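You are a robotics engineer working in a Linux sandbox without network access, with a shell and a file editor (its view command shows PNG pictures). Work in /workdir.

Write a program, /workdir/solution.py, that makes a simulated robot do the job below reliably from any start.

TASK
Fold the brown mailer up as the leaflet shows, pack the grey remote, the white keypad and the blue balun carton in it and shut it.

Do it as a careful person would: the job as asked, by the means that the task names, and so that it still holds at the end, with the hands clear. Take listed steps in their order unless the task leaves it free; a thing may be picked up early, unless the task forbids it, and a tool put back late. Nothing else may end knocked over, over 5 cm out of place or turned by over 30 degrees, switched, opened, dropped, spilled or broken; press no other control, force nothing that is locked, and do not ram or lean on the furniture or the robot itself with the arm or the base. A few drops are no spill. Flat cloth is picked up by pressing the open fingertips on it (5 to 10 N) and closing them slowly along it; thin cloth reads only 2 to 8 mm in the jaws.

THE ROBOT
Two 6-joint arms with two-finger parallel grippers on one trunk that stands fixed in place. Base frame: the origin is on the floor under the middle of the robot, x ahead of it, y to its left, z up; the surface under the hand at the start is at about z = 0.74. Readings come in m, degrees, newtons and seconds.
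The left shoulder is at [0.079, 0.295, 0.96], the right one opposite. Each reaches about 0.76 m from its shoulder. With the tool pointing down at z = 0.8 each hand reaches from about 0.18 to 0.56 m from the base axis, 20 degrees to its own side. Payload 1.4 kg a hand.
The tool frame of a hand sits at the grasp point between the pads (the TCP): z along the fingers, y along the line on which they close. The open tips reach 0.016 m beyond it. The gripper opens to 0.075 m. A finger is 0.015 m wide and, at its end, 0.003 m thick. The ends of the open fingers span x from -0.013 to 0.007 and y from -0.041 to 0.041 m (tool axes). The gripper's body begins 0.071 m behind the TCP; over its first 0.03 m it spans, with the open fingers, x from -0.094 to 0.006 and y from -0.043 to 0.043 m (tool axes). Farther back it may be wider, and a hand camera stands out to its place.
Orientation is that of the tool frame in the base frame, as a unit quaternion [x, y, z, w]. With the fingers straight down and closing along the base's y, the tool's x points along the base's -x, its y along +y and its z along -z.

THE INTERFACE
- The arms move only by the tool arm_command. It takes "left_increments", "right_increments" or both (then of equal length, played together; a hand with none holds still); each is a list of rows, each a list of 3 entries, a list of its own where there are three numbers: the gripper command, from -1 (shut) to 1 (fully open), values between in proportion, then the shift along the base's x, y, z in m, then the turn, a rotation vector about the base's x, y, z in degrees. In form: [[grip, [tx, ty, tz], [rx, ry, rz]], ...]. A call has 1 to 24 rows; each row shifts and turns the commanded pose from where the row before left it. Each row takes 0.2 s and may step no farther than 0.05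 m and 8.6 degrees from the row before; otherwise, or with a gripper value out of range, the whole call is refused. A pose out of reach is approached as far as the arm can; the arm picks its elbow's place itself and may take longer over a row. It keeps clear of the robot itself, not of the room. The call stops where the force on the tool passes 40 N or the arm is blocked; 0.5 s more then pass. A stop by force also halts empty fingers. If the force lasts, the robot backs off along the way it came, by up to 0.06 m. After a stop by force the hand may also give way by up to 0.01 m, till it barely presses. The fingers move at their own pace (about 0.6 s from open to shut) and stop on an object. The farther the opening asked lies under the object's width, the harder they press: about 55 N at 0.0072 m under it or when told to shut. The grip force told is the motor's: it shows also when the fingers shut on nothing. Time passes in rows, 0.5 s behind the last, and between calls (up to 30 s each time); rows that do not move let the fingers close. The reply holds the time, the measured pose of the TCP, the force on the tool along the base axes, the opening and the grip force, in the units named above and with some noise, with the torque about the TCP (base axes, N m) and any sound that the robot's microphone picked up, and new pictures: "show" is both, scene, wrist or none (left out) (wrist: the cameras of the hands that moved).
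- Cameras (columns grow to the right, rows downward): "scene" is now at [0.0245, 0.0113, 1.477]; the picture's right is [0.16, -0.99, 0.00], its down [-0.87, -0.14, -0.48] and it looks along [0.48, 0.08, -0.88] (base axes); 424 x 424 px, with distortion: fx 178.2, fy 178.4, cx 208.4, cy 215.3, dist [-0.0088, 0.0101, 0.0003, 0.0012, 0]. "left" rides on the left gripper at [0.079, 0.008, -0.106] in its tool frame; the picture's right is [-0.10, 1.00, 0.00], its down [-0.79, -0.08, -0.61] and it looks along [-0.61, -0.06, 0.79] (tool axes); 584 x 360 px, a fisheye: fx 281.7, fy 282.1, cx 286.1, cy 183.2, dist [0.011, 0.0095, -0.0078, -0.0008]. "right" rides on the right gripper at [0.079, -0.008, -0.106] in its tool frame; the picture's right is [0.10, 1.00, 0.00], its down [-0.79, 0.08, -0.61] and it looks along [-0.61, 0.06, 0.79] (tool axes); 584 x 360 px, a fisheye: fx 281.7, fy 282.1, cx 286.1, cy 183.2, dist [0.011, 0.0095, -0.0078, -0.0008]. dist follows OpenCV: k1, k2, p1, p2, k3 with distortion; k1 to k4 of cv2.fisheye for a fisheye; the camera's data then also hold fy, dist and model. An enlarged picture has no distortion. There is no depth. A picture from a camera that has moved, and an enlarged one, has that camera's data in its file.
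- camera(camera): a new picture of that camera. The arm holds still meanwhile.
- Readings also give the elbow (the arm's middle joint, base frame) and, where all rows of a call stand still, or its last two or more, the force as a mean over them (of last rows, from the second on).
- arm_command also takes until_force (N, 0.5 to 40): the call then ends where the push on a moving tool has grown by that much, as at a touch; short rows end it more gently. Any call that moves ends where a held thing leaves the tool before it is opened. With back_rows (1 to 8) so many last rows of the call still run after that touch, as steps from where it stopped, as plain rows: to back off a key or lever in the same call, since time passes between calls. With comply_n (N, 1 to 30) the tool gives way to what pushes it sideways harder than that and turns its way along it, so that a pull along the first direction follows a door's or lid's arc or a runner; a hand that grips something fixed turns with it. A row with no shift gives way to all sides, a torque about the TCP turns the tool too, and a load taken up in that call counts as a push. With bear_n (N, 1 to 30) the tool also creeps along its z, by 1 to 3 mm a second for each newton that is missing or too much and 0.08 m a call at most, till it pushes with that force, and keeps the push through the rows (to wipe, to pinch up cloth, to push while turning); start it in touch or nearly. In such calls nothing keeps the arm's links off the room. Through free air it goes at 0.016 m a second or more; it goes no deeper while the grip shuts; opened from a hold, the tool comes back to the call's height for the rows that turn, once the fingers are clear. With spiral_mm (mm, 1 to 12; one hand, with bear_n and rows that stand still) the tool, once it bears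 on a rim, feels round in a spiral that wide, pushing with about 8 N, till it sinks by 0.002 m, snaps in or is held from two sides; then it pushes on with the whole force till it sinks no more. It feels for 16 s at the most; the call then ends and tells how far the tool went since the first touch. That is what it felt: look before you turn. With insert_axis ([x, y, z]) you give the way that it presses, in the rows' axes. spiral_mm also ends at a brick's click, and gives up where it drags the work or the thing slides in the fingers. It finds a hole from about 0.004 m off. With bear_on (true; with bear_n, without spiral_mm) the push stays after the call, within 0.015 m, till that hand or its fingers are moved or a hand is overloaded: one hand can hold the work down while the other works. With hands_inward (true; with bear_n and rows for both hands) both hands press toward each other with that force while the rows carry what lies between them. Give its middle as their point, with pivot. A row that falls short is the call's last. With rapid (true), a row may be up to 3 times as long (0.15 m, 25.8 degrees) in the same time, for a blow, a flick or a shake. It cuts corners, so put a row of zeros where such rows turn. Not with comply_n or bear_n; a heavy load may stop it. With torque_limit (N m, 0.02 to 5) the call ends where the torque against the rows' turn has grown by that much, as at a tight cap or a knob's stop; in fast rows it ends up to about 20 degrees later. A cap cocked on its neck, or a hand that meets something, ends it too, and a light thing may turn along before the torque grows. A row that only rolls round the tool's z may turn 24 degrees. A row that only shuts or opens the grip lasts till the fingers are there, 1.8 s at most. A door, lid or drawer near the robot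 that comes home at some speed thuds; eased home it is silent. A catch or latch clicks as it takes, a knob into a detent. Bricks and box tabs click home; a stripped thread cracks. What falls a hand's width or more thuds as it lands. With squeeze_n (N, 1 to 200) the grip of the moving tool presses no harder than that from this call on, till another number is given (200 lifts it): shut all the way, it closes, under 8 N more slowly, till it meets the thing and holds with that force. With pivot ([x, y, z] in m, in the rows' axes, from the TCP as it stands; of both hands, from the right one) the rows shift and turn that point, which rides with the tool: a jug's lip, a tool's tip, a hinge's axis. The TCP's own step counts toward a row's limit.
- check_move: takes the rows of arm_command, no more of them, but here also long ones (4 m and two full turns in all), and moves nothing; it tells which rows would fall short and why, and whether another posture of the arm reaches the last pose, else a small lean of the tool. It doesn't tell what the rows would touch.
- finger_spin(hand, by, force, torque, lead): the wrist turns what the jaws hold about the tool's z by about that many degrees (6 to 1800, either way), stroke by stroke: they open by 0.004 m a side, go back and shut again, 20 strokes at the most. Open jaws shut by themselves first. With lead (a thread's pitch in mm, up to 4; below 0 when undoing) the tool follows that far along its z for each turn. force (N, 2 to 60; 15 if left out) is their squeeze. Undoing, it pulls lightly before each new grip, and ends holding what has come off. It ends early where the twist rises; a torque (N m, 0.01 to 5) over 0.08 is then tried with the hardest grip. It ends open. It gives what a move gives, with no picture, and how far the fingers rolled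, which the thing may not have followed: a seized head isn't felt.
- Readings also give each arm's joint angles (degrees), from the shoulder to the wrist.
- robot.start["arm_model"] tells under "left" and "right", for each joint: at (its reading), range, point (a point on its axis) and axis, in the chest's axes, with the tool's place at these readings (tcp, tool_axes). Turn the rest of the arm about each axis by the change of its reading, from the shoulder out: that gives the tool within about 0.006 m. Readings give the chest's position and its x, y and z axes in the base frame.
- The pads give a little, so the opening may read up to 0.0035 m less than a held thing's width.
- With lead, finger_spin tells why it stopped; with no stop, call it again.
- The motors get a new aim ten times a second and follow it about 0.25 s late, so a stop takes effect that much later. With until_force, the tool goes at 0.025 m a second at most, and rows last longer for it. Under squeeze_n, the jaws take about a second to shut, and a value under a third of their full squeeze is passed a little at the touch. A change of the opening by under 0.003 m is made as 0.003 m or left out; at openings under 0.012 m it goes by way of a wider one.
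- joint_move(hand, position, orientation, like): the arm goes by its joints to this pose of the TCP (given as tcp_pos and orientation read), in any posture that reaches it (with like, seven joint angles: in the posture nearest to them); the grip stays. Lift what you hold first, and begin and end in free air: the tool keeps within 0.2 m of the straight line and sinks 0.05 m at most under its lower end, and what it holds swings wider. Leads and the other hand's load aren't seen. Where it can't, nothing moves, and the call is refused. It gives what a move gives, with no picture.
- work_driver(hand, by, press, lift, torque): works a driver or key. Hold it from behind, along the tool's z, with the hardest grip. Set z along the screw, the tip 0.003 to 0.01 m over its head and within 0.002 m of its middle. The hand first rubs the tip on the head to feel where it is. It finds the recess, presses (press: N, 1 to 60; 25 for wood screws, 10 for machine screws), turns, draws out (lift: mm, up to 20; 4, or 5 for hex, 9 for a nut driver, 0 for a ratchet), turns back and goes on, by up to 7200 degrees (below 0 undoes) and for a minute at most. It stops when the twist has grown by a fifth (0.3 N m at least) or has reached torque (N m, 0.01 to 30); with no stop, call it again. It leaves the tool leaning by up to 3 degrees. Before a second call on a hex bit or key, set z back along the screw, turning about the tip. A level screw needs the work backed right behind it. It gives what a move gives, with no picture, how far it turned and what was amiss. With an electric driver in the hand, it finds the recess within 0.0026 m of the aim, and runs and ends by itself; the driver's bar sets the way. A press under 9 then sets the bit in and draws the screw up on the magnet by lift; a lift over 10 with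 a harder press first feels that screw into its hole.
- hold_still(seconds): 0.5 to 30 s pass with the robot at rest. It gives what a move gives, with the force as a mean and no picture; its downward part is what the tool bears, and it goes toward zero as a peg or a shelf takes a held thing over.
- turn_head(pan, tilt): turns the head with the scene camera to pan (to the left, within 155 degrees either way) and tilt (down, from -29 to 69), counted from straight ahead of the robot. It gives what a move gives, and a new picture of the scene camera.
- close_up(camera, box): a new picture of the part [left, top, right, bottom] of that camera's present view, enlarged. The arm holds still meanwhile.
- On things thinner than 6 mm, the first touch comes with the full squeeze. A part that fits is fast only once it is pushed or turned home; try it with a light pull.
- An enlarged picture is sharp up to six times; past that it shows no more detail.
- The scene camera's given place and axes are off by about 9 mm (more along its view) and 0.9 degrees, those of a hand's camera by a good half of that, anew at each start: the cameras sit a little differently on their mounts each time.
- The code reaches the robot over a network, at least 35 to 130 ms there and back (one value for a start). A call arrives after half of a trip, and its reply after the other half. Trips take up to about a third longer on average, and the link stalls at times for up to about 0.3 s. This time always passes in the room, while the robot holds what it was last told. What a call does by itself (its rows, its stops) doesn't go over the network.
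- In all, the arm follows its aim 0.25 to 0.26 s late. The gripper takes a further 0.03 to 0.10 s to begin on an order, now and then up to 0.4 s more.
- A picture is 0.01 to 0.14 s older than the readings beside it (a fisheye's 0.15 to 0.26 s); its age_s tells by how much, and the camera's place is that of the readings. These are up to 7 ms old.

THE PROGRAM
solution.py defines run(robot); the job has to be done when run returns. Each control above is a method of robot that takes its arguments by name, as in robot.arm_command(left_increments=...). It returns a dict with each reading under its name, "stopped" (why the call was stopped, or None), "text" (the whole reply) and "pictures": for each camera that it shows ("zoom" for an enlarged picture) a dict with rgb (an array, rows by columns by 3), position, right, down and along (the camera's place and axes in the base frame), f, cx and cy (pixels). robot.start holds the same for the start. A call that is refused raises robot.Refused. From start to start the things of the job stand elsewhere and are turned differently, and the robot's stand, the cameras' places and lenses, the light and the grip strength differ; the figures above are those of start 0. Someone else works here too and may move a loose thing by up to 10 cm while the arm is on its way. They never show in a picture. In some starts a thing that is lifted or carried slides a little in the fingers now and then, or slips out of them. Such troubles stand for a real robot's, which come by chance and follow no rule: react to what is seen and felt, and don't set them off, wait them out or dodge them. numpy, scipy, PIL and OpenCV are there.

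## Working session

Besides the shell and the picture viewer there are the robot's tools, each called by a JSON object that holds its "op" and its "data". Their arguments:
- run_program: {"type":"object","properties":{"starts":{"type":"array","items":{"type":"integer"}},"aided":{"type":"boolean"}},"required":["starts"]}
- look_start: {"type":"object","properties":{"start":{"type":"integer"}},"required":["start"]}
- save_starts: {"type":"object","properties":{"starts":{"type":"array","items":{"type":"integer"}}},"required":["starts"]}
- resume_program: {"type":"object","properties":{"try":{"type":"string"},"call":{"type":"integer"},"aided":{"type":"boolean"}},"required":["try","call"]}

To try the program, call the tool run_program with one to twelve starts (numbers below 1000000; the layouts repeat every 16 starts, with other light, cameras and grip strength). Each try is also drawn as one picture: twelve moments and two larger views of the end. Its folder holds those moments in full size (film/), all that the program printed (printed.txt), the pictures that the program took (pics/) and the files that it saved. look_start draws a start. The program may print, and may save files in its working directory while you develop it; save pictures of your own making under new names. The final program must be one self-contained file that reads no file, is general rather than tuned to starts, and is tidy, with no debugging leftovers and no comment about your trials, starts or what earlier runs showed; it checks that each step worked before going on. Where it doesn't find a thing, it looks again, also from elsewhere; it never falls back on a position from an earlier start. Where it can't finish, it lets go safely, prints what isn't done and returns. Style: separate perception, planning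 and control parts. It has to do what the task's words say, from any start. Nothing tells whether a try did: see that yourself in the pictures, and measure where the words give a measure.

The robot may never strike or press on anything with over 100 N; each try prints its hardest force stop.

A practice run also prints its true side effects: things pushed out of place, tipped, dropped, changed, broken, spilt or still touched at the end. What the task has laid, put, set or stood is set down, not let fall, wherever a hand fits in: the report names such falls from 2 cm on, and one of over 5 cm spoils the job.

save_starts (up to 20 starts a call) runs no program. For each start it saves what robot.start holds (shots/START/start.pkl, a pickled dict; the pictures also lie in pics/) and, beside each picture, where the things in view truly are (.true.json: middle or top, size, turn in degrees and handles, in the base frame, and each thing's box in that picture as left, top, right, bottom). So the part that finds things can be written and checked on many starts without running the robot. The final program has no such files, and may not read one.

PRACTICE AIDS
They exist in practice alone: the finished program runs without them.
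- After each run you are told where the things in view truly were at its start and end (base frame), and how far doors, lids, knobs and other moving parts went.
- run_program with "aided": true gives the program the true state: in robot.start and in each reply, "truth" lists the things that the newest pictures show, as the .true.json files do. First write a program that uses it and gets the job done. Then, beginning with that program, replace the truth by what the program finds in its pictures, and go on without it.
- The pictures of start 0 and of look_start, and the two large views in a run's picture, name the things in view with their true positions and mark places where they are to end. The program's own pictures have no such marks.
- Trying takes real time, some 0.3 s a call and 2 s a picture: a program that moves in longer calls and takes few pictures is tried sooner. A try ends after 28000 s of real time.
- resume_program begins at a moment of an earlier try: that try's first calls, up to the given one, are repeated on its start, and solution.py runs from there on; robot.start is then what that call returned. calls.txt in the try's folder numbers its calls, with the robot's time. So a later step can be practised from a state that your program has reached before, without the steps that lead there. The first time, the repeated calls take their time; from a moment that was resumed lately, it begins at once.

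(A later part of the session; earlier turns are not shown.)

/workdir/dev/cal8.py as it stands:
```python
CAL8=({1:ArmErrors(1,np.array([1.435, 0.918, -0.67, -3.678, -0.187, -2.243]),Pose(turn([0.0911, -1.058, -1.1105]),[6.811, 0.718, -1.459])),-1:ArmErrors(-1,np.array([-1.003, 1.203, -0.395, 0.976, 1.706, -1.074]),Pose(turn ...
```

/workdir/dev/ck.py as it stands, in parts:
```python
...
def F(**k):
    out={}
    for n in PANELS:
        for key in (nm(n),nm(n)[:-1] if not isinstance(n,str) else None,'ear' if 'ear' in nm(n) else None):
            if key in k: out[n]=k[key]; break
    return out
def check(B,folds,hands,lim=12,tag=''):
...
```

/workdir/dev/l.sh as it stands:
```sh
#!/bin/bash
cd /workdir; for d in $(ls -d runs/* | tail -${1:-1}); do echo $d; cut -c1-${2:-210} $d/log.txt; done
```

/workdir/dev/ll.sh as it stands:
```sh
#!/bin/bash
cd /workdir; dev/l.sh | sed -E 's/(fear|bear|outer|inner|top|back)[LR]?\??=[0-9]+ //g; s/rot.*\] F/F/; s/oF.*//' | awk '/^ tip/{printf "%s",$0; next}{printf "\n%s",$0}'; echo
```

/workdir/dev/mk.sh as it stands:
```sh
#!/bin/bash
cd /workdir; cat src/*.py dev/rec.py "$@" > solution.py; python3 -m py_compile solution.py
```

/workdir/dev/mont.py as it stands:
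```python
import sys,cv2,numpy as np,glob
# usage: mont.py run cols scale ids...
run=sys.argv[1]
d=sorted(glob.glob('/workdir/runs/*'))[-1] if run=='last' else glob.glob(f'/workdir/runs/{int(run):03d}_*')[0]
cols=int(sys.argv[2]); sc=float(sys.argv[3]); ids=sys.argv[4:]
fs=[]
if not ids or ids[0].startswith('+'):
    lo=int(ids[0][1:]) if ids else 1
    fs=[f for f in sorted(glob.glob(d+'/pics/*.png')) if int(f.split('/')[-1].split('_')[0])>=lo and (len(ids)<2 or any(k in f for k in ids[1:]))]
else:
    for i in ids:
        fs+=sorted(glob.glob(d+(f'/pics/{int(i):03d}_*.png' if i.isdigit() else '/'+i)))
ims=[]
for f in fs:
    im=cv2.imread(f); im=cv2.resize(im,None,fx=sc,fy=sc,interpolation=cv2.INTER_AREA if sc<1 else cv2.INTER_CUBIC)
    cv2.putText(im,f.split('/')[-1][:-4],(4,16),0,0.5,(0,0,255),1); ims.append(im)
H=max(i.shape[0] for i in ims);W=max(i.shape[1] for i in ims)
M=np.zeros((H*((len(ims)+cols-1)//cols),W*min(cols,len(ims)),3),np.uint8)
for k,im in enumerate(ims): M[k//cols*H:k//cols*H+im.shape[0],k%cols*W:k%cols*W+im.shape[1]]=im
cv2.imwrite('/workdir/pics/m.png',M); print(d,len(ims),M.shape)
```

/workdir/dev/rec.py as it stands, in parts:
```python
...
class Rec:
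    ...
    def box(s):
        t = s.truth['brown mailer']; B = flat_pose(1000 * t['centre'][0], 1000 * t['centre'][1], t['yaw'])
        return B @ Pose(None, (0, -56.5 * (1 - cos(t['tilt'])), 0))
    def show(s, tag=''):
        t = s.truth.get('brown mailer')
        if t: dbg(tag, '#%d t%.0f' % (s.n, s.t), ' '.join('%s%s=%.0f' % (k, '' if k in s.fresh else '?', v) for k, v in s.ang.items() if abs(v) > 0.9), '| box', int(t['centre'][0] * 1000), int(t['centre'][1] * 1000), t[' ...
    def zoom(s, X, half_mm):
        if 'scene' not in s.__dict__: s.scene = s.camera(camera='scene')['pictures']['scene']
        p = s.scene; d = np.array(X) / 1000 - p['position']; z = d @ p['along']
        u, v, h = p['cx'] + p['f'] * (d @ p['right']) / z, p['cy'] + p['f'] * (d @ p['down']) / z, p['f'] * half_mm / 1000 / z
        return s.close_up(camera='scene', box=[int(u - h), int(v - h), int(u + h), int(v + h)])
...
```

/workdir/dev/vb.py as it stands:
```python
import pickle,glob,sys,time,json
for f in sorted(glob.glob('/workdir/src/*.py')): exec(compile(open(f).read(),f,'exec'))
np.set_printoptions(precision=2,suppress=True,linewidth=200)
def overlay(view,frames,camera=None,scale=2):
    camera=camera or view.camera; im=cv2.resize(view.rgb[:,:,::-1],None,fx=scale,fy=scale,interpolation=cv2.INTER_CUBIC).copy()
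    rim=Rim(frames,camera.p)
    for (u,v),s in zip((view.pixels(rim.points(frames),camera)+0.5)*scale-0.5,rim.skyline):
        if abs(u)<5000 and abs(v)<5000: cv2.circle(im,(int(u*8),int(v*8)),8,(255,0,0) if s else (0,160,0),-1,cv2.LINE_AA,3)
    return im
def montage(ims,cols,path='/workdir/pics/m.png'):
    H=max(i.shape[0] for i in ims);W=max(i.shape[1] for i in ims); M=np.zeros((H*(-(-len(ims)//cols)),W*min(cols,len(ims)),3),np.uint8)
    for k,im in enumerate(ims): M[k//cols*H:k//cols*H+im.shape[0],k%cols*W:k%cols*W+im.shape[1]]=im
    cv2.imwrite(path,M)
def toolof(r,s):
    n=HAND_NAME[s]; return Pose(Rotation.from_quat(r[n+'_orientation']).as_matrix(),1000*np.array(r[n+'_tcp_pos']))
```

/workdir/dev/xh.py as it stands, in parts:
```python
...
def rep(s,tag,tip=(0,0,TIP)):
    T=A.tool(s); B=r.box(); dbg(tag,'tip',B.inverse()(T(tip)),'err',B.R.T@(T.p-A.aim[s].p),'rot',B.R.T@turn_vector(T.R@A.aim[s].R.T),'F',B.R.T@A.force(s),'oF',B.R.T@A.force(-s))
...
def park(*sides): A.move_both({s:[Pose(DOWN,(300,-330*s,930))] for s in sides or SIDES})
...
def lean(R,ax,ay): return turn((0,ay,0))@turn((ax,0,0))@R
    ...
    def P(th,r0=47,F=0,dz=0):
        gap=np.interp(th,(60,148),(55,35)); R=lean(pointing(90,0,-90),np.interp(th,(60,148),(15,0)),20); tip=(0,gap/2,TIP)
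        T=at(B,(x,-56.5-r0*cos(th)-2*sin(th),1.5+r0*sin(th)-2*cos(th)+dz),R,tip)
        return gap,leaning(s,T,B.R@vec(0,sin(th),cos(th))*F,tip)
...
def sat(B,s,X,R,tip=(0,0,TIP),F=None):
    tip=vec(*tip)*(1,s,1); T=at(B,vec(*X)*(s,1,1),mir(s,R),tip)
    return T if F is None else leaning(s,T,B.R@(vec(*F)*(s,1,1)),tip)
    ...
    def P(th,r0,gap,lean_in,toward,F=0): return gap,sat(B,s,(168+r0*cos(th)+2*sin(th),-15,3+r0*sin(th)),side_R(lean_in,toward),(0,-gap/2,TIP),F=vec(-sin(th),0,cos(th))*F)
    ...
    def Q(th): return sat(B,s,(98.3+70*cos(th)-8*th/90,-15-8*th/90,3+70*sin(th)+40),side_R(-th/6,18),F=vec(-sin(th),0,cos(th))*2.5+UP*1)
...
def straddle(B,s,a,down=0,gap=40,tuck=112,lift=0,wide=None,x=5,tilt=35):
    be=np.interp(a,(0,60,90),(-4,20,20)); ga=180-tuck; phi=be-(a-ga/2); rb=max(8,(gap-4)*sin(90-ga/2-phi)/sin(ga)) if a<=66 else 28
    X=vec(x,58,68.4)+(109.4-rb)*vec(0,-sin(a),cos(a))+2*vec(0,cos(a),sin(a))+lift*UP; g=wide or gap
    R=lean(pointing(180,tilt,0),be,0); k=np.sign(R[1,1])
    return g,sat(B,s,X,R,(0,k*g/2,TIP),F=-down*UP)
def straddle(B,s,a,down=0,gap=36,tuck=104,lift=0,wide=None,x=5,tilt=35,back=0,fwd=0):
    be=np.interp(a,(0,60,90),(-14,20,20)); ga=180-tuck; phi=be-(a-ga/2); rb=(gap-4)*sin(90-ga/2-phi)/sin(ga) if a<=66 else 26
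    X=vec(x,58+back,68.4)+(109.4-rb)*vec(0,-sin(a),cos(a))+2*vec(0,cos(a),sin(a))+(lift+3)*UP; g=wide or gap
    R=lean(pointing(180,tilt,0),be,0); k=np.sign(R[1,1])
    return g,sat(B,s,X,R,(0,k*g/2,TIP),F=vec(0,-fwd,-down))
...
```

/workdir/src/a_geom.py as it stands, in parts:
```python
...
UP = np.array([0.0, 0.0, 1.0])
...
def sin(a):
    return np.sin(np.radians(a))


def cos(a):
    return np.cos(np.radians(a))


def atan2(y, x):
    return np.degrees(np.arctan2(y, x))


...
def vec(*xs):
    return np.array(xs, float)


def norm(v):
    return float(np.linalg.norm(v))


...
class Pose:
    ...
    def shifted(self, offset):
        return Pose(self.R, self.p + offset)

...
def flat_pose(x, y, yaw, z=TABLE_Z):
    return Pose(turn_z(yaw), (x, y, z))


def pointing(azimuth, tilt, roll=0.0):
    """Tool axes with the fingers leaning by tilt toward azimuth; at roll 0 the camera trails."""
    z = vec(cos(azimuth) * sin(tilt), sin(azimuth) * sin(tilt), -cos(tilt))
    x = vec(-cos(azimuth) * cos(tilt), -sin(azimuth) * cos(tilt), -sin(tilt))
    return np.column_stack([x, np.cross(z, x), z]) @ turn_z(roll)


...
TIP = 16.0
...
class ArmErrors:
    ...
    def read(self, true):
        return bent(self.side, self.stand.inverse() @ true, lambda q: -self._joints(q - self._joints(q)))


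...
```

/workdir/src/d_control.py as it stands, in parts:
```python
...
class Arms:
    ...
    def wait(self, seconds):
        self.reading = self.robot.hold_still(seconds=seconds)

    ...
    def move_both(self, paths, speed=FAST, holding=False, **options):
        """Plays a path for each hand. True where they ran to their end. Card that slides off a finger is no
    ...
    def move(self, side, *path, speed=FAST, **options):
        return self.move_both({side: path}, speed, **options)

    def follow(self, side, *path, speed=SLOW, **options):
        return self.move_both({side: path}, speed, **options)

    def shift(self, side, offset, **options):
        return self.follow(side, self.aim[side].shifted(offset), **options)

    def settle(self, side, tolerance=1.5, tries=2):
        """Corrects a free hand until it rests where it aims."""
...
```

```bash
cd /workdir; dev/ll.sh; python3 dev/mont.py last 3 0.8 +2
```

```text
runs/087_start8
13 14 r48 f7.7 #8 t638 wingL=5 tuck=13 front=89 | box 387 -16 -92.0 
32 24 r47 f9.4 #9 t639 wingL=6 lid=2 tuck=18 front=89 | box 388 -15 -92.0 
42 37 r47 f10.4 #10 t640 wingL=6 lid=2 tuck=32 front=89 | box 388 -15 -92.0 
55 52 r46 f11.0 #11 t641 wingL=6 lid=2 tuck=50 front=89 | box 388 -15 -92.0 
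70 74 r46 f10.3 #12 t642 wingL=6 lid=2 tuck=75 front=89 | box 388 -16 -92.0 
92 96 r49 f9.4 #13 t643 wingL=4 lid=3 tuck=99 front=89 | box 388 -16 -92.0 
114 121 r47 f8.0 #14 t644 wingL=4 lid=3 tuck=124 front=89 | box 389 -17 -91.0 
 #15 t650 wingL=4 lid=3 tuck=127 front=89 | box 389 -17 -91.0 
out #16 t653 wingL=2 lid=2 tuck=74 front=89 | box 390 -17 -91.0 
tuck done #19 t660 wingL=4 lid=2 tuck=74 front=89 | box 390 -17 -91.0 
pinched 1.9 #26 t671 wingL=4 lid=2 tuck=74 front=90 | box 390 -18 -91.0 
120 #32 t680 wingL=118 tuck=74 front=89 | box 389 -18 -92.0 
175 #33 t681 wingL=158 lid=-7 tuck=74 front=89 | box 390 -19 -93.0 
end tip [-60.8  56.7 123.6] err [ 1.  -3.1 -3.3] F [-1.4 -5.5  3.7] 
 #34 t686 wingL=158 lid=-8 tuck=74 front=89 | box 390 -19 -93.0 
out #35 t689 wingL=92 lid=-1 tuck=74 front=89 | box 393 -19 -92.0 
free #39 t697 wingL=92 lid=-1 tuck=74 front=89 | box 393 -19 -92.0 
pinched 1.9 #46 t708 wingL=92 lid=-1 tuck=74 front=89 | box 394 -19 -92.0 
120 #50 t715 wingL=91 tuck=78 front=90 wingR=118 | box 391 -19 -92.0 
175 #51 t716 wingL=91 lid=-7 tuck=74 front=90 wingR=157 | box 393 -18 -91.0 
end tip [ 58.6  56.6 122.1] err [-2.  -5.1 -4.5] F [ 2.4 -4.1  4.5] 
 #52 t720 wingL=91 lid=-7 tuck=74 front=90 wingR=157 | box 393 -18 -91.0 
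out #53 t724 wingL=91 lid=-1 tuck=74 front=89 wingR=91 | box 395 -19 -91.0 
wings done #54 t726 wingL=91 lid=-1 tuck=74 front=89 wingR=91 | box 395 -19 -91.0 
free #57 t732 wingL=91 lid=-1 tuck=74 front=89 wingR=91 | box 395 -19 -91.0 
over #65 t743 wingL=91 lid=-1 tuck=74 front=89 wingR=91 | box 395 -19 -91.0  tip [  4.8  51.4 209.6] err [-0.3 -1.   0.6] F [ 3.9 -8.8 -3.2] 
seat #66 t744 wingL=91 lid=3 tuck=86 front=89 wingR=91 | box 395 -19 -91.0  tip [ -0.2  51.8 180. ] err [-5.  -0.   7.4] F [-0.7  2.   4.7] 
3 #67 t745 wingL=91 lid=10 tuck=96 front=89 wingR=91 | box 395 -19 -91.0  tip [  0.9  35.7 173.5] err [-9.  -5.4  8.4] F [-2.5  7.4  7.3] 
8 #68 t746 wingL=91 lid=13 tuck=104 front=89 wingR=91 | box 395 -19 -91.0  tip [  3.   24.9 168.2] err [-10.7  -6.8   9.1] F [-3.2  4.8  7.1] 
16 #69 t747 wingL=91 lid=19 tuck=107 front=89 wingR=91 | box 395 -19 -91.0  tip [  3.   16.1 163.6] err [-11.5  -5.3   8.7] F [-3.1  4.   6.8] 
24 #70 t748 wingL=91 lid=27 tuck=109 front=89 wingR=91 | box 395 -19 -91.0  tip [  3.4   4.  157. ] err [-10.5  -3.5   7.2] F [-2.1  2.7  4.8] 
32 #71 t750 wingL=91 lid=34 tuck=104 front=89 wingR=91 | box 395 -19 -91.0  tip [  3.1  -7.1 150.2] err [-9.4 -2.3  6.3] F [-3.4  3.3  5.4] 
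40 #72 t750 wingL=91 lid=43 tuck=100 front=89 wingR=91 | box 395 -20 -91.0  tip [  2.7 -19.4 140.4] err [-8.1 -3.3  4.7] F [-2.3  2.6  5.1] 
50 #73 t752 wingL=91 lid=52 tuck=95 front=89 wingR=91 | box 395 -20 -91.0  tip [  2.9 -29.6 128.6] err [-7.4 -1.7  5.3] F [-2.4  2.9  3.5] 
  STOP 74 stopped in row 2 (right hand): the held thing left the tool; the commanded pose is now the
58 #75 t754 wingL=91 lid=61 tuck=83 front=89 wingR=91 | box 398 -22 -91.0  tip [  4.  -37.9 116.5] err [-4.7  0.6  4.7] F [-4.7  2.   1.7] 
66 #76 t755 wingL=91 lid=68 tuck=78 front=89 wingR=91 | box 399 -23 -90.0  tip [  4.5 -44.5 104.5] err [-2.6  0.8  4.5] F [ 0.3 -0.6  4.8] 
74 #77 t756 wingL=91 lid=75 tuck=74 front=89 wingR=91 | box 400 -23 -90.0  tip [  5.1 -46.3  93.2] err [-2.1  2.9  3.9] F [ 2.1 -4.3  2.4] 
82 #78 t757 wingL=91 lid=82 tuck=71 front=90 wingR=91 | box 400 -23 -90.0  tip [  5.1 -46.1  83. ] err [-1.9  4.7  4.4] F [ 1.4 -3.8  2.1] 
90 #79 t758 wingL=91 lid=86 tuck=50 front=91 wingR=91 | box 400 -23 -90.0  tip [  3.9 -47.8  74.9] err [-4.6  4.4  9.4] F [ 3.5 -3.4 13.6] 
90 #80 t759 wingL=91 lid=87 tuck=44 front=91 wingR=91 | box 400 -23 -90.0  tip [  5.3 -47.4  72.9] err [-9.7  6.5 12.8] F [ 1.5  0.4 21.8] 
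 #83 t770 wingL=91 lid=87 tuck=37 front=91 wingR=91 | box 400 -23 -90.0 
up #85 t772 wingL=91 lid=57 tuck=57 front=91 wingR=91 | box 400 -24 -90.0 
end #86 t776 wingL=91 lid=54 tuck=57 front=91 wingR=91 | box 399 -24 -90.0 
/workdir/runs/087_start8 3 (339, 1017, 3)
```

```bash
cd /workdir; cat >> dev/xh.py <<'E'
def break_lid(s,gap=18,to=50):
    B=r.box(); P=lambda *a,**k: straddle(B,s,*a,**k,gap=gap)
    A.move(s,*P(0,lift=50,back=-40,wide=gap+20,be=15)); A.settle(s); A.follow(s,P(0,lift=35,back=12,wide=gap+20,be=0)[1]); A.settle(s)
    A.follow(s,P(0,back=12,wide=gap+20,lift=2)[1],*P(0,back=1))
    A.follow(s,*[P(a,f,fwd=h)[1] for a,f,h in ((3,8,2),(8,12,2),(16,12,0),(24,11,0),(32,9,0),(40,8,0),(to,7,0))],speed=40); r.show('broken'); A.wait(6)
    A.follow(s,*P(35,wide=30),*P(20,lift=5,wide=40),P(20,lift=35,wide=40)[1]); r.show('free')
def wedge(B,s,a,tuck,down=0,rb=35,rf=30,be=None,gap=None,lift=0,back=0,x=5,tilt=35):
    d=lambda t: vec(0,-sin(t),cos(t)); C=vec(x,58,68.4)+109.4*d(a)
    Xb=C-rb*d(a)+1.5*d(a-90); Xf=C+rf*d(a+tuck)+1.5*d(a+tuck-90); D=Xb-Xf
    g=gap or norm(D); R=lean(pointing(180,tilt,0),atan2(D[2],D[1]) if be is None else be,0); k=np.sign(R[1,1])
    return g,sat(B,s,Xb+(lift+2)*UP+vec(0,back,0),R,(0,k*g/2,TIP),F=-down*UP)
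def shut(s,sq=118):
    B=r.box(); a0=r.ang['lid']; t0=r.ang['tuck']; P=lambda *a,**k: wedge(B,s,*a,**k); w=dict(be=-10,gap=66)
    A.follow(s,*P(a0,t0,lift=45,back=5,**w)); A.settle(s); A.follow(s,P(a0,t0,back=5,**w)[1]); r.show('seat')
    A.follow(s,*P(36,t0,3,**w),*P(46,t0,4,**w),speed=40); r.show(46); rep(s,'')
    for a,t in ((47,t0),(48,(t0+sq)/2),(49,sq),(55,sq),(61,sq),(67,sq)):
        A.follow(s,*P(a,t,5),speed=40); r.show((a,t)); rep(s,'')
    for a,f,be,g in ((69,6,15,48),(76,6,0,52),(84,7,-6,52),(90,9,-8,52),(90,18,-8,52)):
        A.follow(s,*P(a,90,f,be=be,gap=g),speed=40); r.show(a); rep(s,'')
    r.zoom(B((0,0,70)),150)
    A.wait(10); r.show(); A.shift(s,UP*70); r.show('up'); park(s); r.show('end'); r.zoom(B((0,0,70)),150)
E
cat > dev/x5.py <<'E'
def body():
    break_lid(1); shut(1)
E
dev/mk.sh dev/cal8.py dev/xh.py dev/x5.py
```

```text
(no output)
```

{"op": "resume_program", "data": {"try": "087_start8", "call": 408, "aided": true}}

```text
start 8: the program ran to its end; ended at 788 s after 32 calls; force stops 0; side effects: spares keypad was dropped, not set down; white keypad was let fall 7 cm into its place; picture: runs/088_start8/film.png
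truly, at the start (base frame, m): brown mailer middle [0.404, -0.056, 0.741], turned -81.0 degrees; grey remote middle [0.433, 0.285, 0.748], turned -63.0 degrees; brown mailer inside top [0.408, -0.055, 0.743], turned -81.0 degrees; white keypad middle [0.31, -0.368, 0.748], turned 151.0 degrees; blue balun carton middle [0.486, -0.356, 0.748], turned 136.0 degrees; brown mailer left front ear middle [0.298, 0.049, 0.741], turned to -0.0 degrees (shut 90.0, open 0.0); brown mailer right front ear middle [0.334, -0.188, 0.741], turned to -0.0 degrees (shut 90.0, open 0.0); brown mailer left outer wall middle [0.384, 0.075, 0.741], turned to -0.0 degrees (shut 90.0, open 0.0); brown mailer left wall top middle [0.378, 0.111, 0.741], turned to 0.0 degrees (shut 90.0, open 0.0); brown mailer front wall middle [0.315, -0.069, 0.741], turned to 0.0 degrees (shut 90.0, open 0.0); brown mailer right wall top middle [0.429, -0.223, 0.741], turned to 0.0 degrees (shut 90.0, open 0.0); brown mailer right inner wall middle [0.435, -0.259, 0.741], turned to 0.0 degrees (shut 90.0, open 0.0); brown mailer left inner wall middle [0.372, 0.147, 0.741], turned to 0.0 degrees (shut 90.0, open 0.0); brown mailer right outer wall middle [0.424, -0.186, 0.741], turned to -0.0 degrees (shut 90.0, open 0.0); brown mailer left back ear middle [0.473, 0.076, 0.741], turned to 0.0 degrees (shut 90.0, open 0.0); brown mailer right back ear middle [0.509, -0.161, 0.741], turned to 0.0 degrees (shut 90.0, open 0.0)
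truly, at the end (base frame, m): brown mailer middle [0.401, -0.029, 0.741], turned -91.0 degrees; grey remote middle [0.411, -0.027, 0.751], turned -179.0 degrees; brown mailer inside top [0.405, -0.03, 0.743], turned -91.0 degrees; white keypad middle [0.354, -0.293, 0.748], turned 146.0 degrees; blue balun carton middle [0.486, -0.356, 0.748], turned 136.0 degrees; brown mailer right wall top middle [0.4, -0.125, 0.809], turned to 88.6 degrees (shut 90.0, open 0.0); brown mailer right lid wing middle [0.396, -0.116, 0.819], turned to 90.9 degrees (shut 90.0, open 0.0); brown mailer right front ear middle [0.37, -0.124, 0.773], turned to 89.5 degrees (shut 90.0, open 0.0); brown mailer right outer wall middle [0.4, -0.128, 0.775], turned to 89.6 degrees (shut 90.0, open 0.0); brown mailer right inner wall middle [0.401, -0.121, 0.776], turned to 90.8 degrees (shut 90.0, open 0.0); brown mailer left wall top middle [0.402, 0.066, 0.809], turned to 83.8 degrees (shut 90.0, open 0.0); brown mailer left lid wing middle [0.398, 0.057, 0.819], turned to 90.6 degrees (shut 90.0, open 0.0); brown mailer tuck flap middle [0.339, -0.029, 0.858], turned to 59.5 degrees (shut 90.0, open 0.0); brown mailer left front ear middle [0.371, 0.066, 0.773], turned to 89.5 degrees (shut 90.0, open 0.0); brown mailer left outer wall middle [0.402, 0.069, 0.775], turned to 89.6 degrees (shut 90.0, open 0.0); brown mailer left inner wall middle [0.402, 0.062, 0.776], turned to 95.5 degrees (shut 90.0, open 0.0)
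truly, parts that move: brown mailer left front ear turns from 90 (shut) to 0 (open) degrees: -0 at the start, -0 to 89.5 on the way, 89.5 at the end; brown mailer right front ear turns from 90 (shut) to 0 (open) degrees: -0 at the start, -0 to 89.5 on the way, 89.5 at the end; brown mailer left outer wall turns from 90 (shut) to 0 (open) degrees: -0 at the start, -0 to 89.6 on the way, 89.6 at the end; brown mailer left wall top turns from 90 (shut) to 0 (open) degrees: 0 at the start, 0 to 84.8 on the way, 83.8 at the end; brown mailer front wall turns from 90 (shut) to 0 (open) degrees: 0 at the start, 0 to 91.2 on the way, 91 at the end; brown mailer right wall top turns from 90 (shut) to 0 (open) degrees: 0 at the start, 0 to 88.6 on the way, 88.6 at the end; brown mailer right inner wall turns from 90 (shut) to 0 (open) degrees: 0 at the start, 0 to 90.9 on the way, 90.8 at the end; brown mailer left inner wall turns from 90 (shut) to 0 (open) degrees: 0 at the start, 0 to 95.5 on the way, 95.5 at the end
```

```bash
cd /workdir; dev/ll.sh; python3 dev/mont.py last 3 0.8 +2
```

```text
runs/088_start8
broken #9 t747 wingR=91 wingL=91 tuck=87 front=89 lid=54 | box 394 -19 -91.0 
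free #11 t756 wingR=91 wingL=91 tuck=74 front=89 lid=30 | box 403 -19 -91.0 
seat #14 t760 wingR=91 wingL=91 tuck=78 front=89 lid=32 | box 403 -19 -91.0 
46 #15 t761 wingR=91 wingL=91 tuck=74 front=89 lid=43 | box 400 -19 -92.0  tip [  7.  -23.5 126.1] err [-1.4  1.3  0.4] F [-1.9  6.2  0.2] 
(47, 74.2) #16 t762 wingR=91 wingL=91 tuck=79 front=89 lid=46 | box 399 -19 -92.0  tip [  7.4 -20.6 125.1] err [-1.6 -1.7  2.6] F [ 0.3 -1.9  3.2] 
(48, 96.1) #17 t763 wingR=91 wingL=91 tuck=84 front=90 lid=53 | box 400 -20 -92.0  tip [  8.6 -27.5 117.6] err [ 0.3 -8.1  1.2] F [-1.8  3.3  1. ] 
(49, 118) #18 t764 wingR=91 wingL=91 tuck=91 front=90 lid=59 | box 408 -19 -92.0  tip [  8.4 -31.9 111.2] err [-1.3 -7.4 -0.5] F [-2.6  4.4  0.3] 
(55, 118) #19 t765 wingR=91 wingL=91 tuck=88 front=90 lid=63 | box 413 -18 -92.0  tip [  9.  -37.1 104.2] err [-1.9 -2.6  0.9] F [-2.8  3.1  0.7] 
(61, 118) #20 t766 wingR=91 wingL=91 tuck=86 front=90 lid=69 | box 413 -18 -92.0  tip [  8.5 -41.4  94.8] err [-2.5 -2.6  0.7] F [-2.8  3.5  0.5] 
(67, 118) #21 t767 wingR=91 wingL=91 tuck=84 front=90 lid=74 | box 413 -18 -92.0  tip [  8.7 -44.7  85.2] err [-2.3 -2.8  0.5] F [-0.8  2.1  2.2] 
69 #22 t768 wingR=91 wingL=91 tuck=75 front=90 lid=67 | box 421 -17 -92.0  tip [  6.7 -44.5  94. ] err [-6.6 12.7  7.8] F [ 1.7 -2.3  1.5] 
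76 #23 t769 wingR=91 wingL=91 tuck=74 front=90 lid=73 | box 415 -19 -92.0  tip [  4.3 -41.2  89.4] err [-6.7 13.   4.3] F [ 1.2 -2.8  2.7] 
84 #24 t770 wingR=91 wingL=91 tuck=67 front=90 lid=83 | box 411 -19 -91.0  tip [  5.2 -43.4  80.4] err [-5.5  8.5  3.3] F [ 1.4 -4.7  3.9] 
90 #25 t771 wingR=91 wingL=91 tuck=57 front=91 lid=86 | box 411 -19 -91.0  tip [  4.6 -44.8  77.1] err [-7.6  7.8  8.2] F [ 2.3 -3.8 11. ] 
90 #26 t772 wingR=91 wingL=91 tuck=49 front=91 lid=86 | box 411 -19 -91.0  tip [  6.2 -45.3  74.6] err [-13.3  10.1  12.1] F [ 1.6 -2.2 19.8] 
 #29 t783 wingR=91 wingL=91 tuck=42 front=91 lid=87 | box 411 -19 -91.0 
up #30 t785 wingR=91 wingL=91 tuck=59 front=91 lid=54 | box 401 -29 -91.0 
end #31 t788 wingR=91 wingL=91 tuck=60 front=91 lid=54 | box 401 -29 -91.0 
/workdir/runs/088_start8 3 (339, 1017, 3)
```

```bash
cd /workdir; cat >> dev/xh.py <<'E'
def dirn(t): return vec(0,-sin(t),cos(t))
def lid_peg(B,s,a,F=0,down=0,v=95,d=3,x=35,tilt=35):
    X=vec(x,58,68.4)+v*dirn(a)+d*dirn(a-90)
    return sat(B,s,X,lean(pointing(180,tilt,0),np.interp(a,(30,90),(-5,5)),0),F=F*dirn(a+90)-down*UP)
def tuck_peg(B,s,a,t,F=0,r0=38,d=3,x=35):
    X=vec(x,58,68.4)+109.4*dirn(a)+r0*dirn(a+t)+d*dirn(a+t-90)
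    return sat(B,s,X,pointing(140,55,90),F=F*dirn(a+t+90))
def shut(s,sq=118):
    B=r.box(); a0=r.ang['lid']; t0=r.ang['tuck']; P=lambda *a,**k: lid_peg(B,s,*a,**k); Q=lambda *a,**k: tuck_peg(B,-s,*a,**k)
    A.follow(s,0,P(a0,v=130,d=25),P(a0,d=12)); A.follow(s,P(a0+5,2,2),P(45,4,2),speed=40); r.show(45); rep(s,'')
    A.move(-s,0,Q(45,t0,d=40)); A.settle(-s)
    for a,t,f in ((45,t0,2),(45,(t0+sq)/2,4),(45,sq,5),(52,sq,5),(58,sq,5),(64,sq,5)):
        A.move_both({s:[P(a,6,1)],-s:[Q(a,t,f)]},speed=40); r.show((a,t)); rep(-s,'')
    A.follow(-s,Q(64,95),Q(64,95,d=40).shifted(UP*20)); r.show('left off'); park(-s)
    for a,f in ((72,7),(80,7),(86,8),(90,9),(90,18)):
        A.follow(s,P(a,f),speed=40); r.show(a); rep(s,'')
    r.zoom(B((0,0,70)),150)
    A.wait(10); r.show(); A.shift(s,UP*70); r.show('up'); park(s); r.show('end'); r.zoom(B((0,0,70)),150)
E
cat > dev/t9.py <<'E'
exec(open('/workdir/dev/ck.py').read()); exec(open('/workdir/dev/xh.py').read())
base=dict(front=88,back=88,ear=90,outer=90,top=88,inner=92,wing=92)
s=1; B=flat_pose(400,-10,-90)
for a,t,d in ((45,74,40),(45,74,3),(45,118,3),(64,118,3)):
    check(B,F(**base,lid=a-2,tuck=t),{s:(0,lid_peg(B,s,a)),-s:(0,tuck_peg(B,-s,a,t,d=d))},tag=a)
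E
python3 dev/t9.py; cat > dev/x5.py <<'E'
def body():
    shut(1)
E
dev/mk.sh dev/cal8.py dev/xh.py dev/x5.py
```

```text
45 | R q[ 29  24  98  42  59 -56] tip/lid:-1 tip/tuck:-0 finger/lid:2 finger/tuck:2 | L q[ 33  -4 151 -21  76  80] | arms 85 (tip,finger)
45 | R q[ 29  24  98  42  59 -56] tip/lid:-1 tip/tuck:-0 finger/lid:2 finger/tuck:2 | L q[ 31   7 151 -31  74  79] tip/tuck:-1 finger/tuck:2 | arms 78 (tip,tip)
45 | R q[ 29  24  98  42  59 -56] tip/lid:-1 tip/tuck:-0 finger/lid:2 finger/tuck:2 | L q[ 28  15 148 -36  72  77] tip/tuck:-1 finger/tuck:1 finger/wingL:2 | arms 73 (tip,tip)
64 | R q[ 31  20 110  30  61 -54] tip/lid:-0 tip/tuck:3 finger/lid:5 finger/tuck:5 | L q[ 29  23 150 -46  73  78] tip/tuck:-1 finger/lid:0 finger/tuck:-1 finger/wingL:-1 | arms 73 (tip,tip)
```

{"op": "resume_program", "data": {"try": "088_start8", "call": 419, "aided": true}}

```text
start 8: the program ran to its end; ended at 800 s after 26 calls; force stops 0; side effects: spares keypad was dropped, not set down; white keypad was let fall 7 cm into its place; picture: runs/089_start8/film.png
truly, at the start (base frame, m): brown mailer middle [0.404, -0.056, 0.741], turned -81.0 degrees; grey remote middle [0.433, 0.285, 0.748], turned -63.0 degrees; brown mailer inside top [0.408, -0.055, 0.743], turned -81.0 degrees; white keypad middle [0.31, -0.368, 0.748], turned 151.0 degrees; blue balun carton middle [0.486, -0.356, 0.748], turned 136.0 degrees; brown mailer left front ear middle [0.298, 0.049, 0.741], turned to -0.0 degrees (shut 90.0, open 0.0); brown mailer right front ear middle [0.334, -0.188, 0.741], turned to -0.0 degrees (shut 90.0, open 0.0); brown mailer left outer wall middle [0.384, 0.075, 0.741], turned to -0.0 degrees (shut 90.0, open 0.0); brown mailer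 left wall top middle [0.378, 0.111, 0.741], turned to 0.0 degrees (shut 90.0, open 0.0); brown mailer front wall middle [0.315, -0.069, 0.741], turned to 0.0 degrees (shut 90.0, open 0.0); brown mailer right wall top middle [0.429, -0.223, 0.741], turned to 0.0 degrees (shut 90.0, open 0.0); brown mailer right inner wall middle [0.435, -0.259, 0.741], turned to 0.0 degrees (shut 90.0, open 0.0); brown mailer left inner wall middle [0.372, 0.147, 0.741], turned to 0.0 degrees (shut 90.0, open 0.0); brown mailer right outer wall middle [0.424, -0.186, 0.741], turned to -0.0 degrees (shut 90.0, open 0.0); brown mailer left back ear middle [0.473, 0.076, 0.741], turned to 0.0 degrees (shut 90.0, open 0.0); brown mailer right back ear middle [0.509, -0.161, 0.741], turned to 0.0 degrees (shut 90.0, open 0.0)
truly, at the end (base frame, m): brown mailer middle [0.417, -0.038, 0.741], turned -115.0 degrees; grey remote middle [0.425, -0.04, 0.751], turned 157.0 degrees; brown mailer inside top [0.42, -0.04, 0.743], turned -115.0 degrees; white keypad middle [0.354, -0.293, 0.748], turned 146.0 degrees; blue balun carton middle [0.486, -0.356, 0.748], turned 136.0 degrees; brown mailer right wall top middle [0.376, -0.124, 0.809], turned to 88.6 degrees (shut 90.0, open 0.0); brown mailer right lid wing middle [0.376, -0.114, 0.819], turned to 90.8 degrees (shut 90.0, open 0.0); brown mailer right outer wall middle [0.375, -0.127, 0.775], turned to 89.6 degrees (shut 90.0, open 0.0); brown mailer right back ear middle [0.404, -0.137, 0.773], turned to 89.5 degrees (shut 90.0, open 0.0); brown mailer right inner wall middle [0.378, -0.121, 0.776], turned to 90.8 degrees (shut 90.0, open 0.0); brown mailer right front ear middle [0.348, -0.111, 0.773], turned to 89.5 degrees (shut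 90.0, open 0.0); brown mailer lid middle [0.425, -0.042, 0.839], turned to 54.6 degrees (shut 90.0, open 0.0); brown mailer tuck flap middle [0.359, -0.011, 0.86], turned to 53.4 degrees (shut 90.0, open 0.0); brown mailer left lid wing middle [0.45, 0.042, 0.819], turned to 90.6 degrees (shut 90.0, open 0.0); brown mailer left wall top middle [0.457, 0.048, 0.809], turned to 83.9 degrees (shut 90.0, open 0.0); brown mailer back wall middle [0.467, -0.062, 0.775], turned to 91.1 degrees (shut 90.0, open 0.0)
truly, parts that move: brown mailer left front ear turns from 90 (shut) to 0 (open) degrees: -0 at the start, -0 to -0 on the way, -0 at the end; brown mailer right front ear turns from 90 (shut) to 0 (open) degrees: -0 at the start, -0 to 89.5 on the way, 89.5 at the end; brown mailer left outer wall turns from 90 (shut) to 0 (open) degrees: -0 at the start, -0 to 89.6 on the way, 89.6 at the end; brown mailer left wall top turns from 90 (shut) to 0 (open) degrees: 0 at the start, 0 to 84 on the way, 83.9 at the end; brown mailer front wall turns from 90 (shut) to 0 (open) degrees: 0 at the start, 0 to 91.2 on the way, 91 at the end; brown mailer right wall top turns from 90 (shut) to 0 (open) degrees: 0 at the start, 0 to 88.6 on the way, 88.6 at the end; brown mailer right inner wall turns from 90 (shut) to 0 (open) degrees: 0 at the start, 0 to 90.8 on the way, 90.8 at the end; brown mailer left inner wall turns from 90 (shut) to 0 (open) degrees: 0 at the start, 0 to 95.4 on the way, 95.4 at the end
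```

```bash
cd /workdir; dev/ll.sh; python3 dev/mont.py last 3 0.8 +2
```

```text
runs/089_start8
45 #3 t761 tuck=74 lid=43 wingR=91 wingL=91 front=89 | box 396 -20 -94.0  tip [ 36.9  -4.7 135.9] err [-0.2  1.   2.2] F [-1.6  5.7  0.5] 
(45, 74.2) #8 t769 tuck=88 lid=43 wingR=91 wingL=91 front=90 | box 393 -21 -96.0  tip [-34.7 -49.  127.2] err [ 0.8 -2.7  0.1] F [-1.3 -4.2  3.2] 
(45, 96.1) #9 t770 tuck=91 lid=48 wingR=91 wingL=91 front=90 | box 406 -26 -104.0  tip [-34.1 -52.4 116.5] err [1.4 0.4 1.2] F [-0.6 -4.9  2.9] 
(45, 118) #10 t771 tuck=93 lid=49 wingR=91 wingL=91 front=90 | box 415 -31 -112.0  tip [-33.5 -53.1 111.2] err [ 1.7 -0.7  0.9] F [-0.5 -5.3  4. ] 
(52, 118) #11 t772 tuck=92 lid=55 wingR=91 wingL=91 front=90 | box 416 -32 -112.0  tip [-33.  -58.5  99.1] err [ 0.9 -1.5 -0.9] F [-1.2 -0.6  4.2] 
(58, 118) #12 t773 tuck=90 lid=60 wingR=91 wingL=91 front=90 | box 417 -33 -113.0  tip [-31.9 -62.2  89.5] err [ 0.5 -1.4 -1.2] F [-2.1 -0.1  3. ] 
(64, 118) #13 t774 tuck=86 lid=66 wingR=91 wingL=91 front=90 | box 419 -36 -115.0  tip [-31.8 -66.   79. ] err [-0.6 -0.2 -2.3] F [-0.4 -1.1  3.4] 
left off #14 t776 tuck=74 lid=66 wingR=91 wingL=91 front=90 | box 419 -36 -115.0 
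72 #16 t780 tuck=74 lid=73 wingR=91 wingL=91 front=90 | box 418 -37 -115.0  tip [ 40.2 -40.9  99.1] err [-2.  -0.1  4.1] F [-3.7  3.8  1.1] 
80 #17 t781 tuck=74 lid=80 wingR=91 wingL=91 front=90 | box 418 -37 -115.0  tip [ 41.6 -43.4  86.9] err [-1.9 -1.2  4.6] F [-2.6  2.7  1.4] 
86 #18 t782 tuck=61 lid=85 wingR=91 wingL=91 front=91 | box 418 -37 -115.0  tip [ 41.6 -44.2  77.8] err [-3.1 -1.8  5.9] F [ 1.5 -0.7  7.2] 
90 #19 t783 tuck=46 lid=87 wingR=91 wingL=91 front=91 | box 418 -37 -115.0  tip [ 42.1 -44.6  73.8] err [-3.4 -2.8  9. ] F [ 3.5  1.  17.9] 
90 #20 t784 tuck=41 lid=87 wingR=91 wingL=91 front=91 | box 418 -37 -115.0  tip [ 42.9 -44.5  72.1] err [-11.   -1.8  13.6] F [ 5.2 -0.3 23.4] 
 #23 t794 tuck=32 lid=87 wingR=91 wingL=91 front=91 | box 418 -37 -115.0 
up #24 t796 tuck=53 lid=57 wingR=91 wingL=91 front=91 | box 417 -38 -115.0 
end #25 t799 tuck=53 lid=55 wingR=91 wingL=91 front?=91 | box 417 -38 -115.0 
/workdir/runs/089_start8 3 (339, 1017, 3)
```

```bash
cd /workdir; cat >> dev/xh.py <<'E'
def shut(s,sq=118):
    B=r.box(); a0=r.ang['lid']; t0=r.ang['tuck']; P=lambda *a,v=62,**k: lid_peg(B,s,*a,v=v,x=0,tilt=30,**k); Q=lambda *a,**k: tuck_peg(B,-s,*a,x=0,r0=40,**k)
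    A.follow(s,0,P(a0,v=130,d=25),P(a0,d=12)); A.follow(s,P(a0+5,2,3),P(45,5,4),speed=40); r.show(45); rep(s,'')
    A.move(-s,0,Q(45,t0,d=40)); A.settle(-s)
    for a,t,f in ((45,t0,2),(45,(t0+sq)/2,4),(45,sq,7),(52,sq,7),(58,sq,7),(64,sq,7)):
        A.move_both({s:[P(a,8,2)],-s:[Q(a,t,f)]},speed=40); r.show((a,t)); rep(-s,'')
    A.follow(-s,Q(64,95),Q(64,95,d=40).shifted(UP*20)); r.show('left off'); park(-s); assert r.ang['tuck']>95
    for a,f in ((72,11),(80,12),(86,13),(90,15),(90,24)):
        A.follow(s,P(a,f),speed=40); r.show(a); rep(s,'')
    r.zoom(B((0,0,70)),150)
    A.wait(10); r.show(); A.shift(s,UP*70); r.show('up'); park(s); r.show('end'); r.zoom(B((0,0,70)),150)
E
cat > dev/t9.py <<'E'
exec(open('/workdir/dev/ck.py').read()); exec(open('/workdir/dev/xh.py').read())
base=dict(front=88,back=88,ear=90,outer=90,top=88,inner=92,wing=92)
s=1; B=flat_pose(400,-10,-90)
for a,t,d in ((45,74,40),(45,74,3),(45,118,3),(64,118,3)):
    check(B,F(**base,lid=a-2,tuck=t),{s:(0,lid_peg(B,s,a,x=0,v=62,tilt=30)),-s:(0,tuck_peg(B,-s,a,t,d=d,x=0,r0=40))},tag=a)
E
python3 dev/t9.py; dev/mk.sh dev/cal8.py dev/xh.py dev/x5.py
```

```text
45 | R q[ 33  35  85  44  64 -53] tip/lid:-0 finger/lid:4 | L q[ 39   0 147 -22  81  84] | arms 52 (rail,rail)
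45 | R q[ 33  35  85  44  64 -53] tip/lid:-0 finger/lid:4 | L q[ 37  11 147 -32  79  82] tip/tuck:-0 finger/tuck:2 | arms 47 (rail,rail)
45 | R q[ 33  35  85  44  64 -53] tip/lid:-0 finger/lid:4 | L q[ 34  18 144 -36  77  81] tip/tuck:-1 finger/lid:1 finger/tuck:-0 finger/wingL:-0 | arms 41 (tip,tip)
64 | R q[ 35  32  95  35  66 -51] tip/lid:-1 | L q[ 35  26 146 -46  78  81] tip/tuck:-1 finger/lid:-0 finger/tuck:-1 finger/wingL:-0 rail/lid:9 rail/tuck:12 | arms 40 (tip,tip)
```

{"op": "resume_program", "data": {"try": "088_start8", "call": 419, "aided": true}}

```text
start 8: the program ran to its end; ended at 800 s after 26 calls; force stops 0; side effects: spares keypad was dropped, not set down; white keypad was let fall 7 cm into its place; picture: runs/090_start8/film.png
truly, at the start (base frame, m): brown mailer middle [0.404, -0.056, 0.741], turned -81.0 degrees; grey remote middle [0.433, 0.285, 0.748], turned -63.0 degrees; brown mailer inside top [0.408, -0.055, 0.743], turned -81.0 degrees; white keypad middle [0.31, -0.368, 0.748], turned 151.0 degrees; blue balun carton middle [0.486, -0.356, 0.748], turned 136.0 degrees; brown mailer left front ear middle [0.298, 0.049, 0.741], turned to -0.0 degrees (shut 90.0, open 0.0); brown mailer right front ear middle [0.334, -0.188, 0.741], turned to -0.0 degrees (shut 90.0, open 0.0); brown mailer left outer wall middle [0.384, 0.075, 0.741], turned to -0.0 degrees (shut 90.0, open 0.0); brown mailer left wall top middle [0.378, 0.111, 0.741], turned to 0.0 degrees (shut 90.0, open 0.0); brown mailer front wall middle [0.315, -0.069, 0.741], turned to 0.0 degrees (shut 90.0, open 0.0); brown mailer right wall top middle [0.429, -0.223, 0.741], turned to 0.0 degrees (shut 90.0, open 0.0); brown mailer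 right inner wall middle [0.435, -0.259, 0.741], turned to 0.0 degrees (shut 90.0, open 0.0); brown mailer left inner wall middle [0.372, 0.147, 0.741], turned to 0.0 degrees (shut 90.0, open 0.0); brown mailer right outer wall middle [0.424, -0.186, 0.741], turned to -0.0 degrees (shut 90.0, open 0.0); brown mailer left back ear middle [0.473, 0.076, 0.741], turned to 0.0 degrees (shut 90.0, open 0.0); brown mailer right back ear middle [0.509, -0.161, 0.741], turned to 0.0 degrees (shut 90.0, open 0.0)
truly, at the end (base frame, m): brown mailer middle [0.4, -0.025, 0.741], turned -112.0 degrees; grey remote middle [0.413, -0.027, 0.751], turned 159.0 degrees; white keypad middle [0.354, -0.293, 0.748], turned 146.0 degrees; blue balun carton middle [0.486, -0.356, 0.748], turned 136.0 degrees; brown mailer right wall top middle [0.364, -0.113, 0.809], turned to 88.6 degrees (shut 90.0, open 0.0); brown mailer right outer wall middle [0.362, -0.116, 0.775], turned to 89.6 degrees (shut 90.0, open 0.0); brown mailer right inner wall middle [0.365, -0.109, 0.776], turned to 90.8 degrees (shut 90.0, open 0.0); brown mailer right lid wing middle [0.368, -0.106, 0.781], turned to 90.9 degrees (shut 90.0, open 0.0); brown mailer right front ear middle [0.334, -0.101, 0.774], turned to 89.5 degrees (shut 90.0, open 0.0); brown mailer left front ear middle [0.407, 0.075, 0.774], turned to 89.5 degrees (shut 90.0, open 0.0); brown mailer left wall top middle [0.436, 0.063, 0.809], turned to 83.9 degrees (shut 90.0, open 0.0); brown mailer left outer wall middle [0.438, 0.066, 0.775], turned to 89.6 degrees (shut 90.0, open 0.0); brown mailer left inner wall middle [0.435, 0.06, 0.776], turned to 95.5 degrees (shut 90.0, open 0.0); brown mailer left lid wing middle [0.434, 0.055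, 0.781], turned to 90.6 degrees (shut 90.0, open 0.0); brown mailer lid middle [0.4, -0.025, 0.806], turned to 91.2 degrees (shut 90.0, open 0.0); brown mailer back wall middle [0.452, -0.046, 0.775], turned to 91.1 degrees (shut 90.0, open 0.0)
truly, parts that move: brown mailer left front ear turns from 90 (shut) to 0 (open) degrees: -0 at the start, -0 to 89.5 on the way, 89.5 at the end; brown mailer right front ear turns from 90 (shut) to 0 (open) degrees: -0 at the start, -0 to 89.5 on the way, 89.5 at the end; brown mailer left outer wall turns from 90 (shut) to 0 (open) degrees: -0 at the start, -0 to 89.6 on the way, 89.6 at the end; brown mailer left wall top turns from 90 (shut) to 0 (open) degrees: 0 at the start, 0 to 83.9 on the way, 83.9 at the end; brown mailer front wall turns from 90 (shut) to 0 (open) degrees: 0 at the start, 0 to 89.5 on the way, 89.3 at the end; brown mailer right wall top turns from 90 (shut) to 0 (open) degrees: 0 at the start, 0 to 88.6 on the way, 88.6 at the end; brown mailer right inner wall turns from 90 (shut) to 0 (open) degrees: 0 at the start, 0 to 90.8 on the way, 90.8 at the end; brown mailer left inner wall turns from 90 (shut) to 0 (open) degrees: 0 at the start, 0 to 95.5 on the way, 95.5 at the end
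```

```bash
cd /workdir; dev/ll.sh; python3 dev/mont.py last 3 0.8 +2
```

```text
runs/090_start8
45 #3 t761 tuck=74 lid=37 wingR=91 wingL=91 front=89 | box 382 -18 -95.0  tip [  3.2  28.4 109.7] err [0.2 1.1 1.6] F [-3.1  6.4  0. ] 
(45, 74.2) #8 t769 tuck=106 lid=40 wingR=91 wingL=91 front=90 | box 381 -19 -97.0  tip [  3.1 -37.2 126.5] err [ 2.1 -4.1  0.5] F [-2.2 -6.2  4.4] 
(45, 96.1) #9 t770 tuck=122 lid=43 wingR=91 wingL=91 front=90 | box 386 -20 -98.0  tip [  0.2 -33.6 109.4] err [ 2.9 -8.1 -3.8] F [-1.3 -7.8  2.8] 
(45, 118) #10 t771 tuck=135 lid=46 wingR=91 wingL=91 front=90 | box 399 -18 -105.0  tip [  2.2 -26.5 103.1] err [ 4.  -8.6 -5.1] F [-1.3 -8.8  4. ] 
(52, 118) #11 t772 tuck=133 lid=52 wingR=91 wingL=91 front=90 | box 402 -19 -108.0  tip [  3.1 -31.6  92. ] err [ 2.5 -7.7 -6.4] F [-1.2 -2.3  4.8] 
(58, 118) #12 t773 tuck=131 lid=58 wingR=91 wingL=91 front=90 | box 404 -20 -110.0  tip [  3.9 -35.9  83. ] err [ 1.5 -8.3 -6.6] F [-0.6 -3.5  3.9] 
(64, 118) #13 t774 tuck=128 lid=64 wingR=91 wingL=91 front=90 | box 406 -23 -112.0  tip [  3.2 -38.5  71.9] err [ 1.  -7.5 -8.8] F [-1.3 -1.9  3.3] 
left off #14 t776 tuck=106 lid=64 wingR=91 wingL=91 front=90 | box 406 -23 -112.0 
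72 #16 t780 tuck=102 lid=74 wingR=91 wingL=91 front=90 | box 400 -24 -112.0  tip [ 0.6 -3.5 86.4] err [-4.4  4.7  4.9] F [-4.3  5.1  1.1] 
80 #17 t781 tuck=97 lid=82 wingR=91 wingL=91 front=90 | box 400 -24 -112.0  tip [ 0.8 -4.6 79. ] err [-5.6  3.6  6.4] F [-3.2  3.8  3.2] 
86 #18 t782 tuck=91 lid=88 wingR=91 wingL=91 front=89 | box 400 -24 -112.0  tip [ 0.8 -5.1 71.9] err [-6.5  1.9  6.3] F [-4.   4.1  1.6] 
90 #19 t783 tuck=88 lid=91 wingR=91 wingL=91 front=89 | box 400 -24 -112.0  tip [ 1.4 -4.6 68.1] err [-7.2  1.2  7.9] F [-1.2  2.1  9.4] 
90 #20 t784 tuck=88 lid=91 wingR=91 wingL=91 front=89 | box 400 -24 -112.0  tip [ 3.1 -4.  66.4] err [-13.5   3.7  12.5] F [-0.4  0.1 14.3] 
 #23 t795 tuck=88 lid=91 wingR=91 wingL=91 front=89 | box 400 -24 -112.0 
up #24 t796 tuck=88 lid=91 wingR=91 wingL=91 front=89 | box 400 -25 -112.0 
end #25 t800 tuck?=88 lid=91 wingR=91 wingL=91 front?=89 | box 400 -25 -112.0 
/workdir/runs/090_start8 3 (339, 1017, 3)
```

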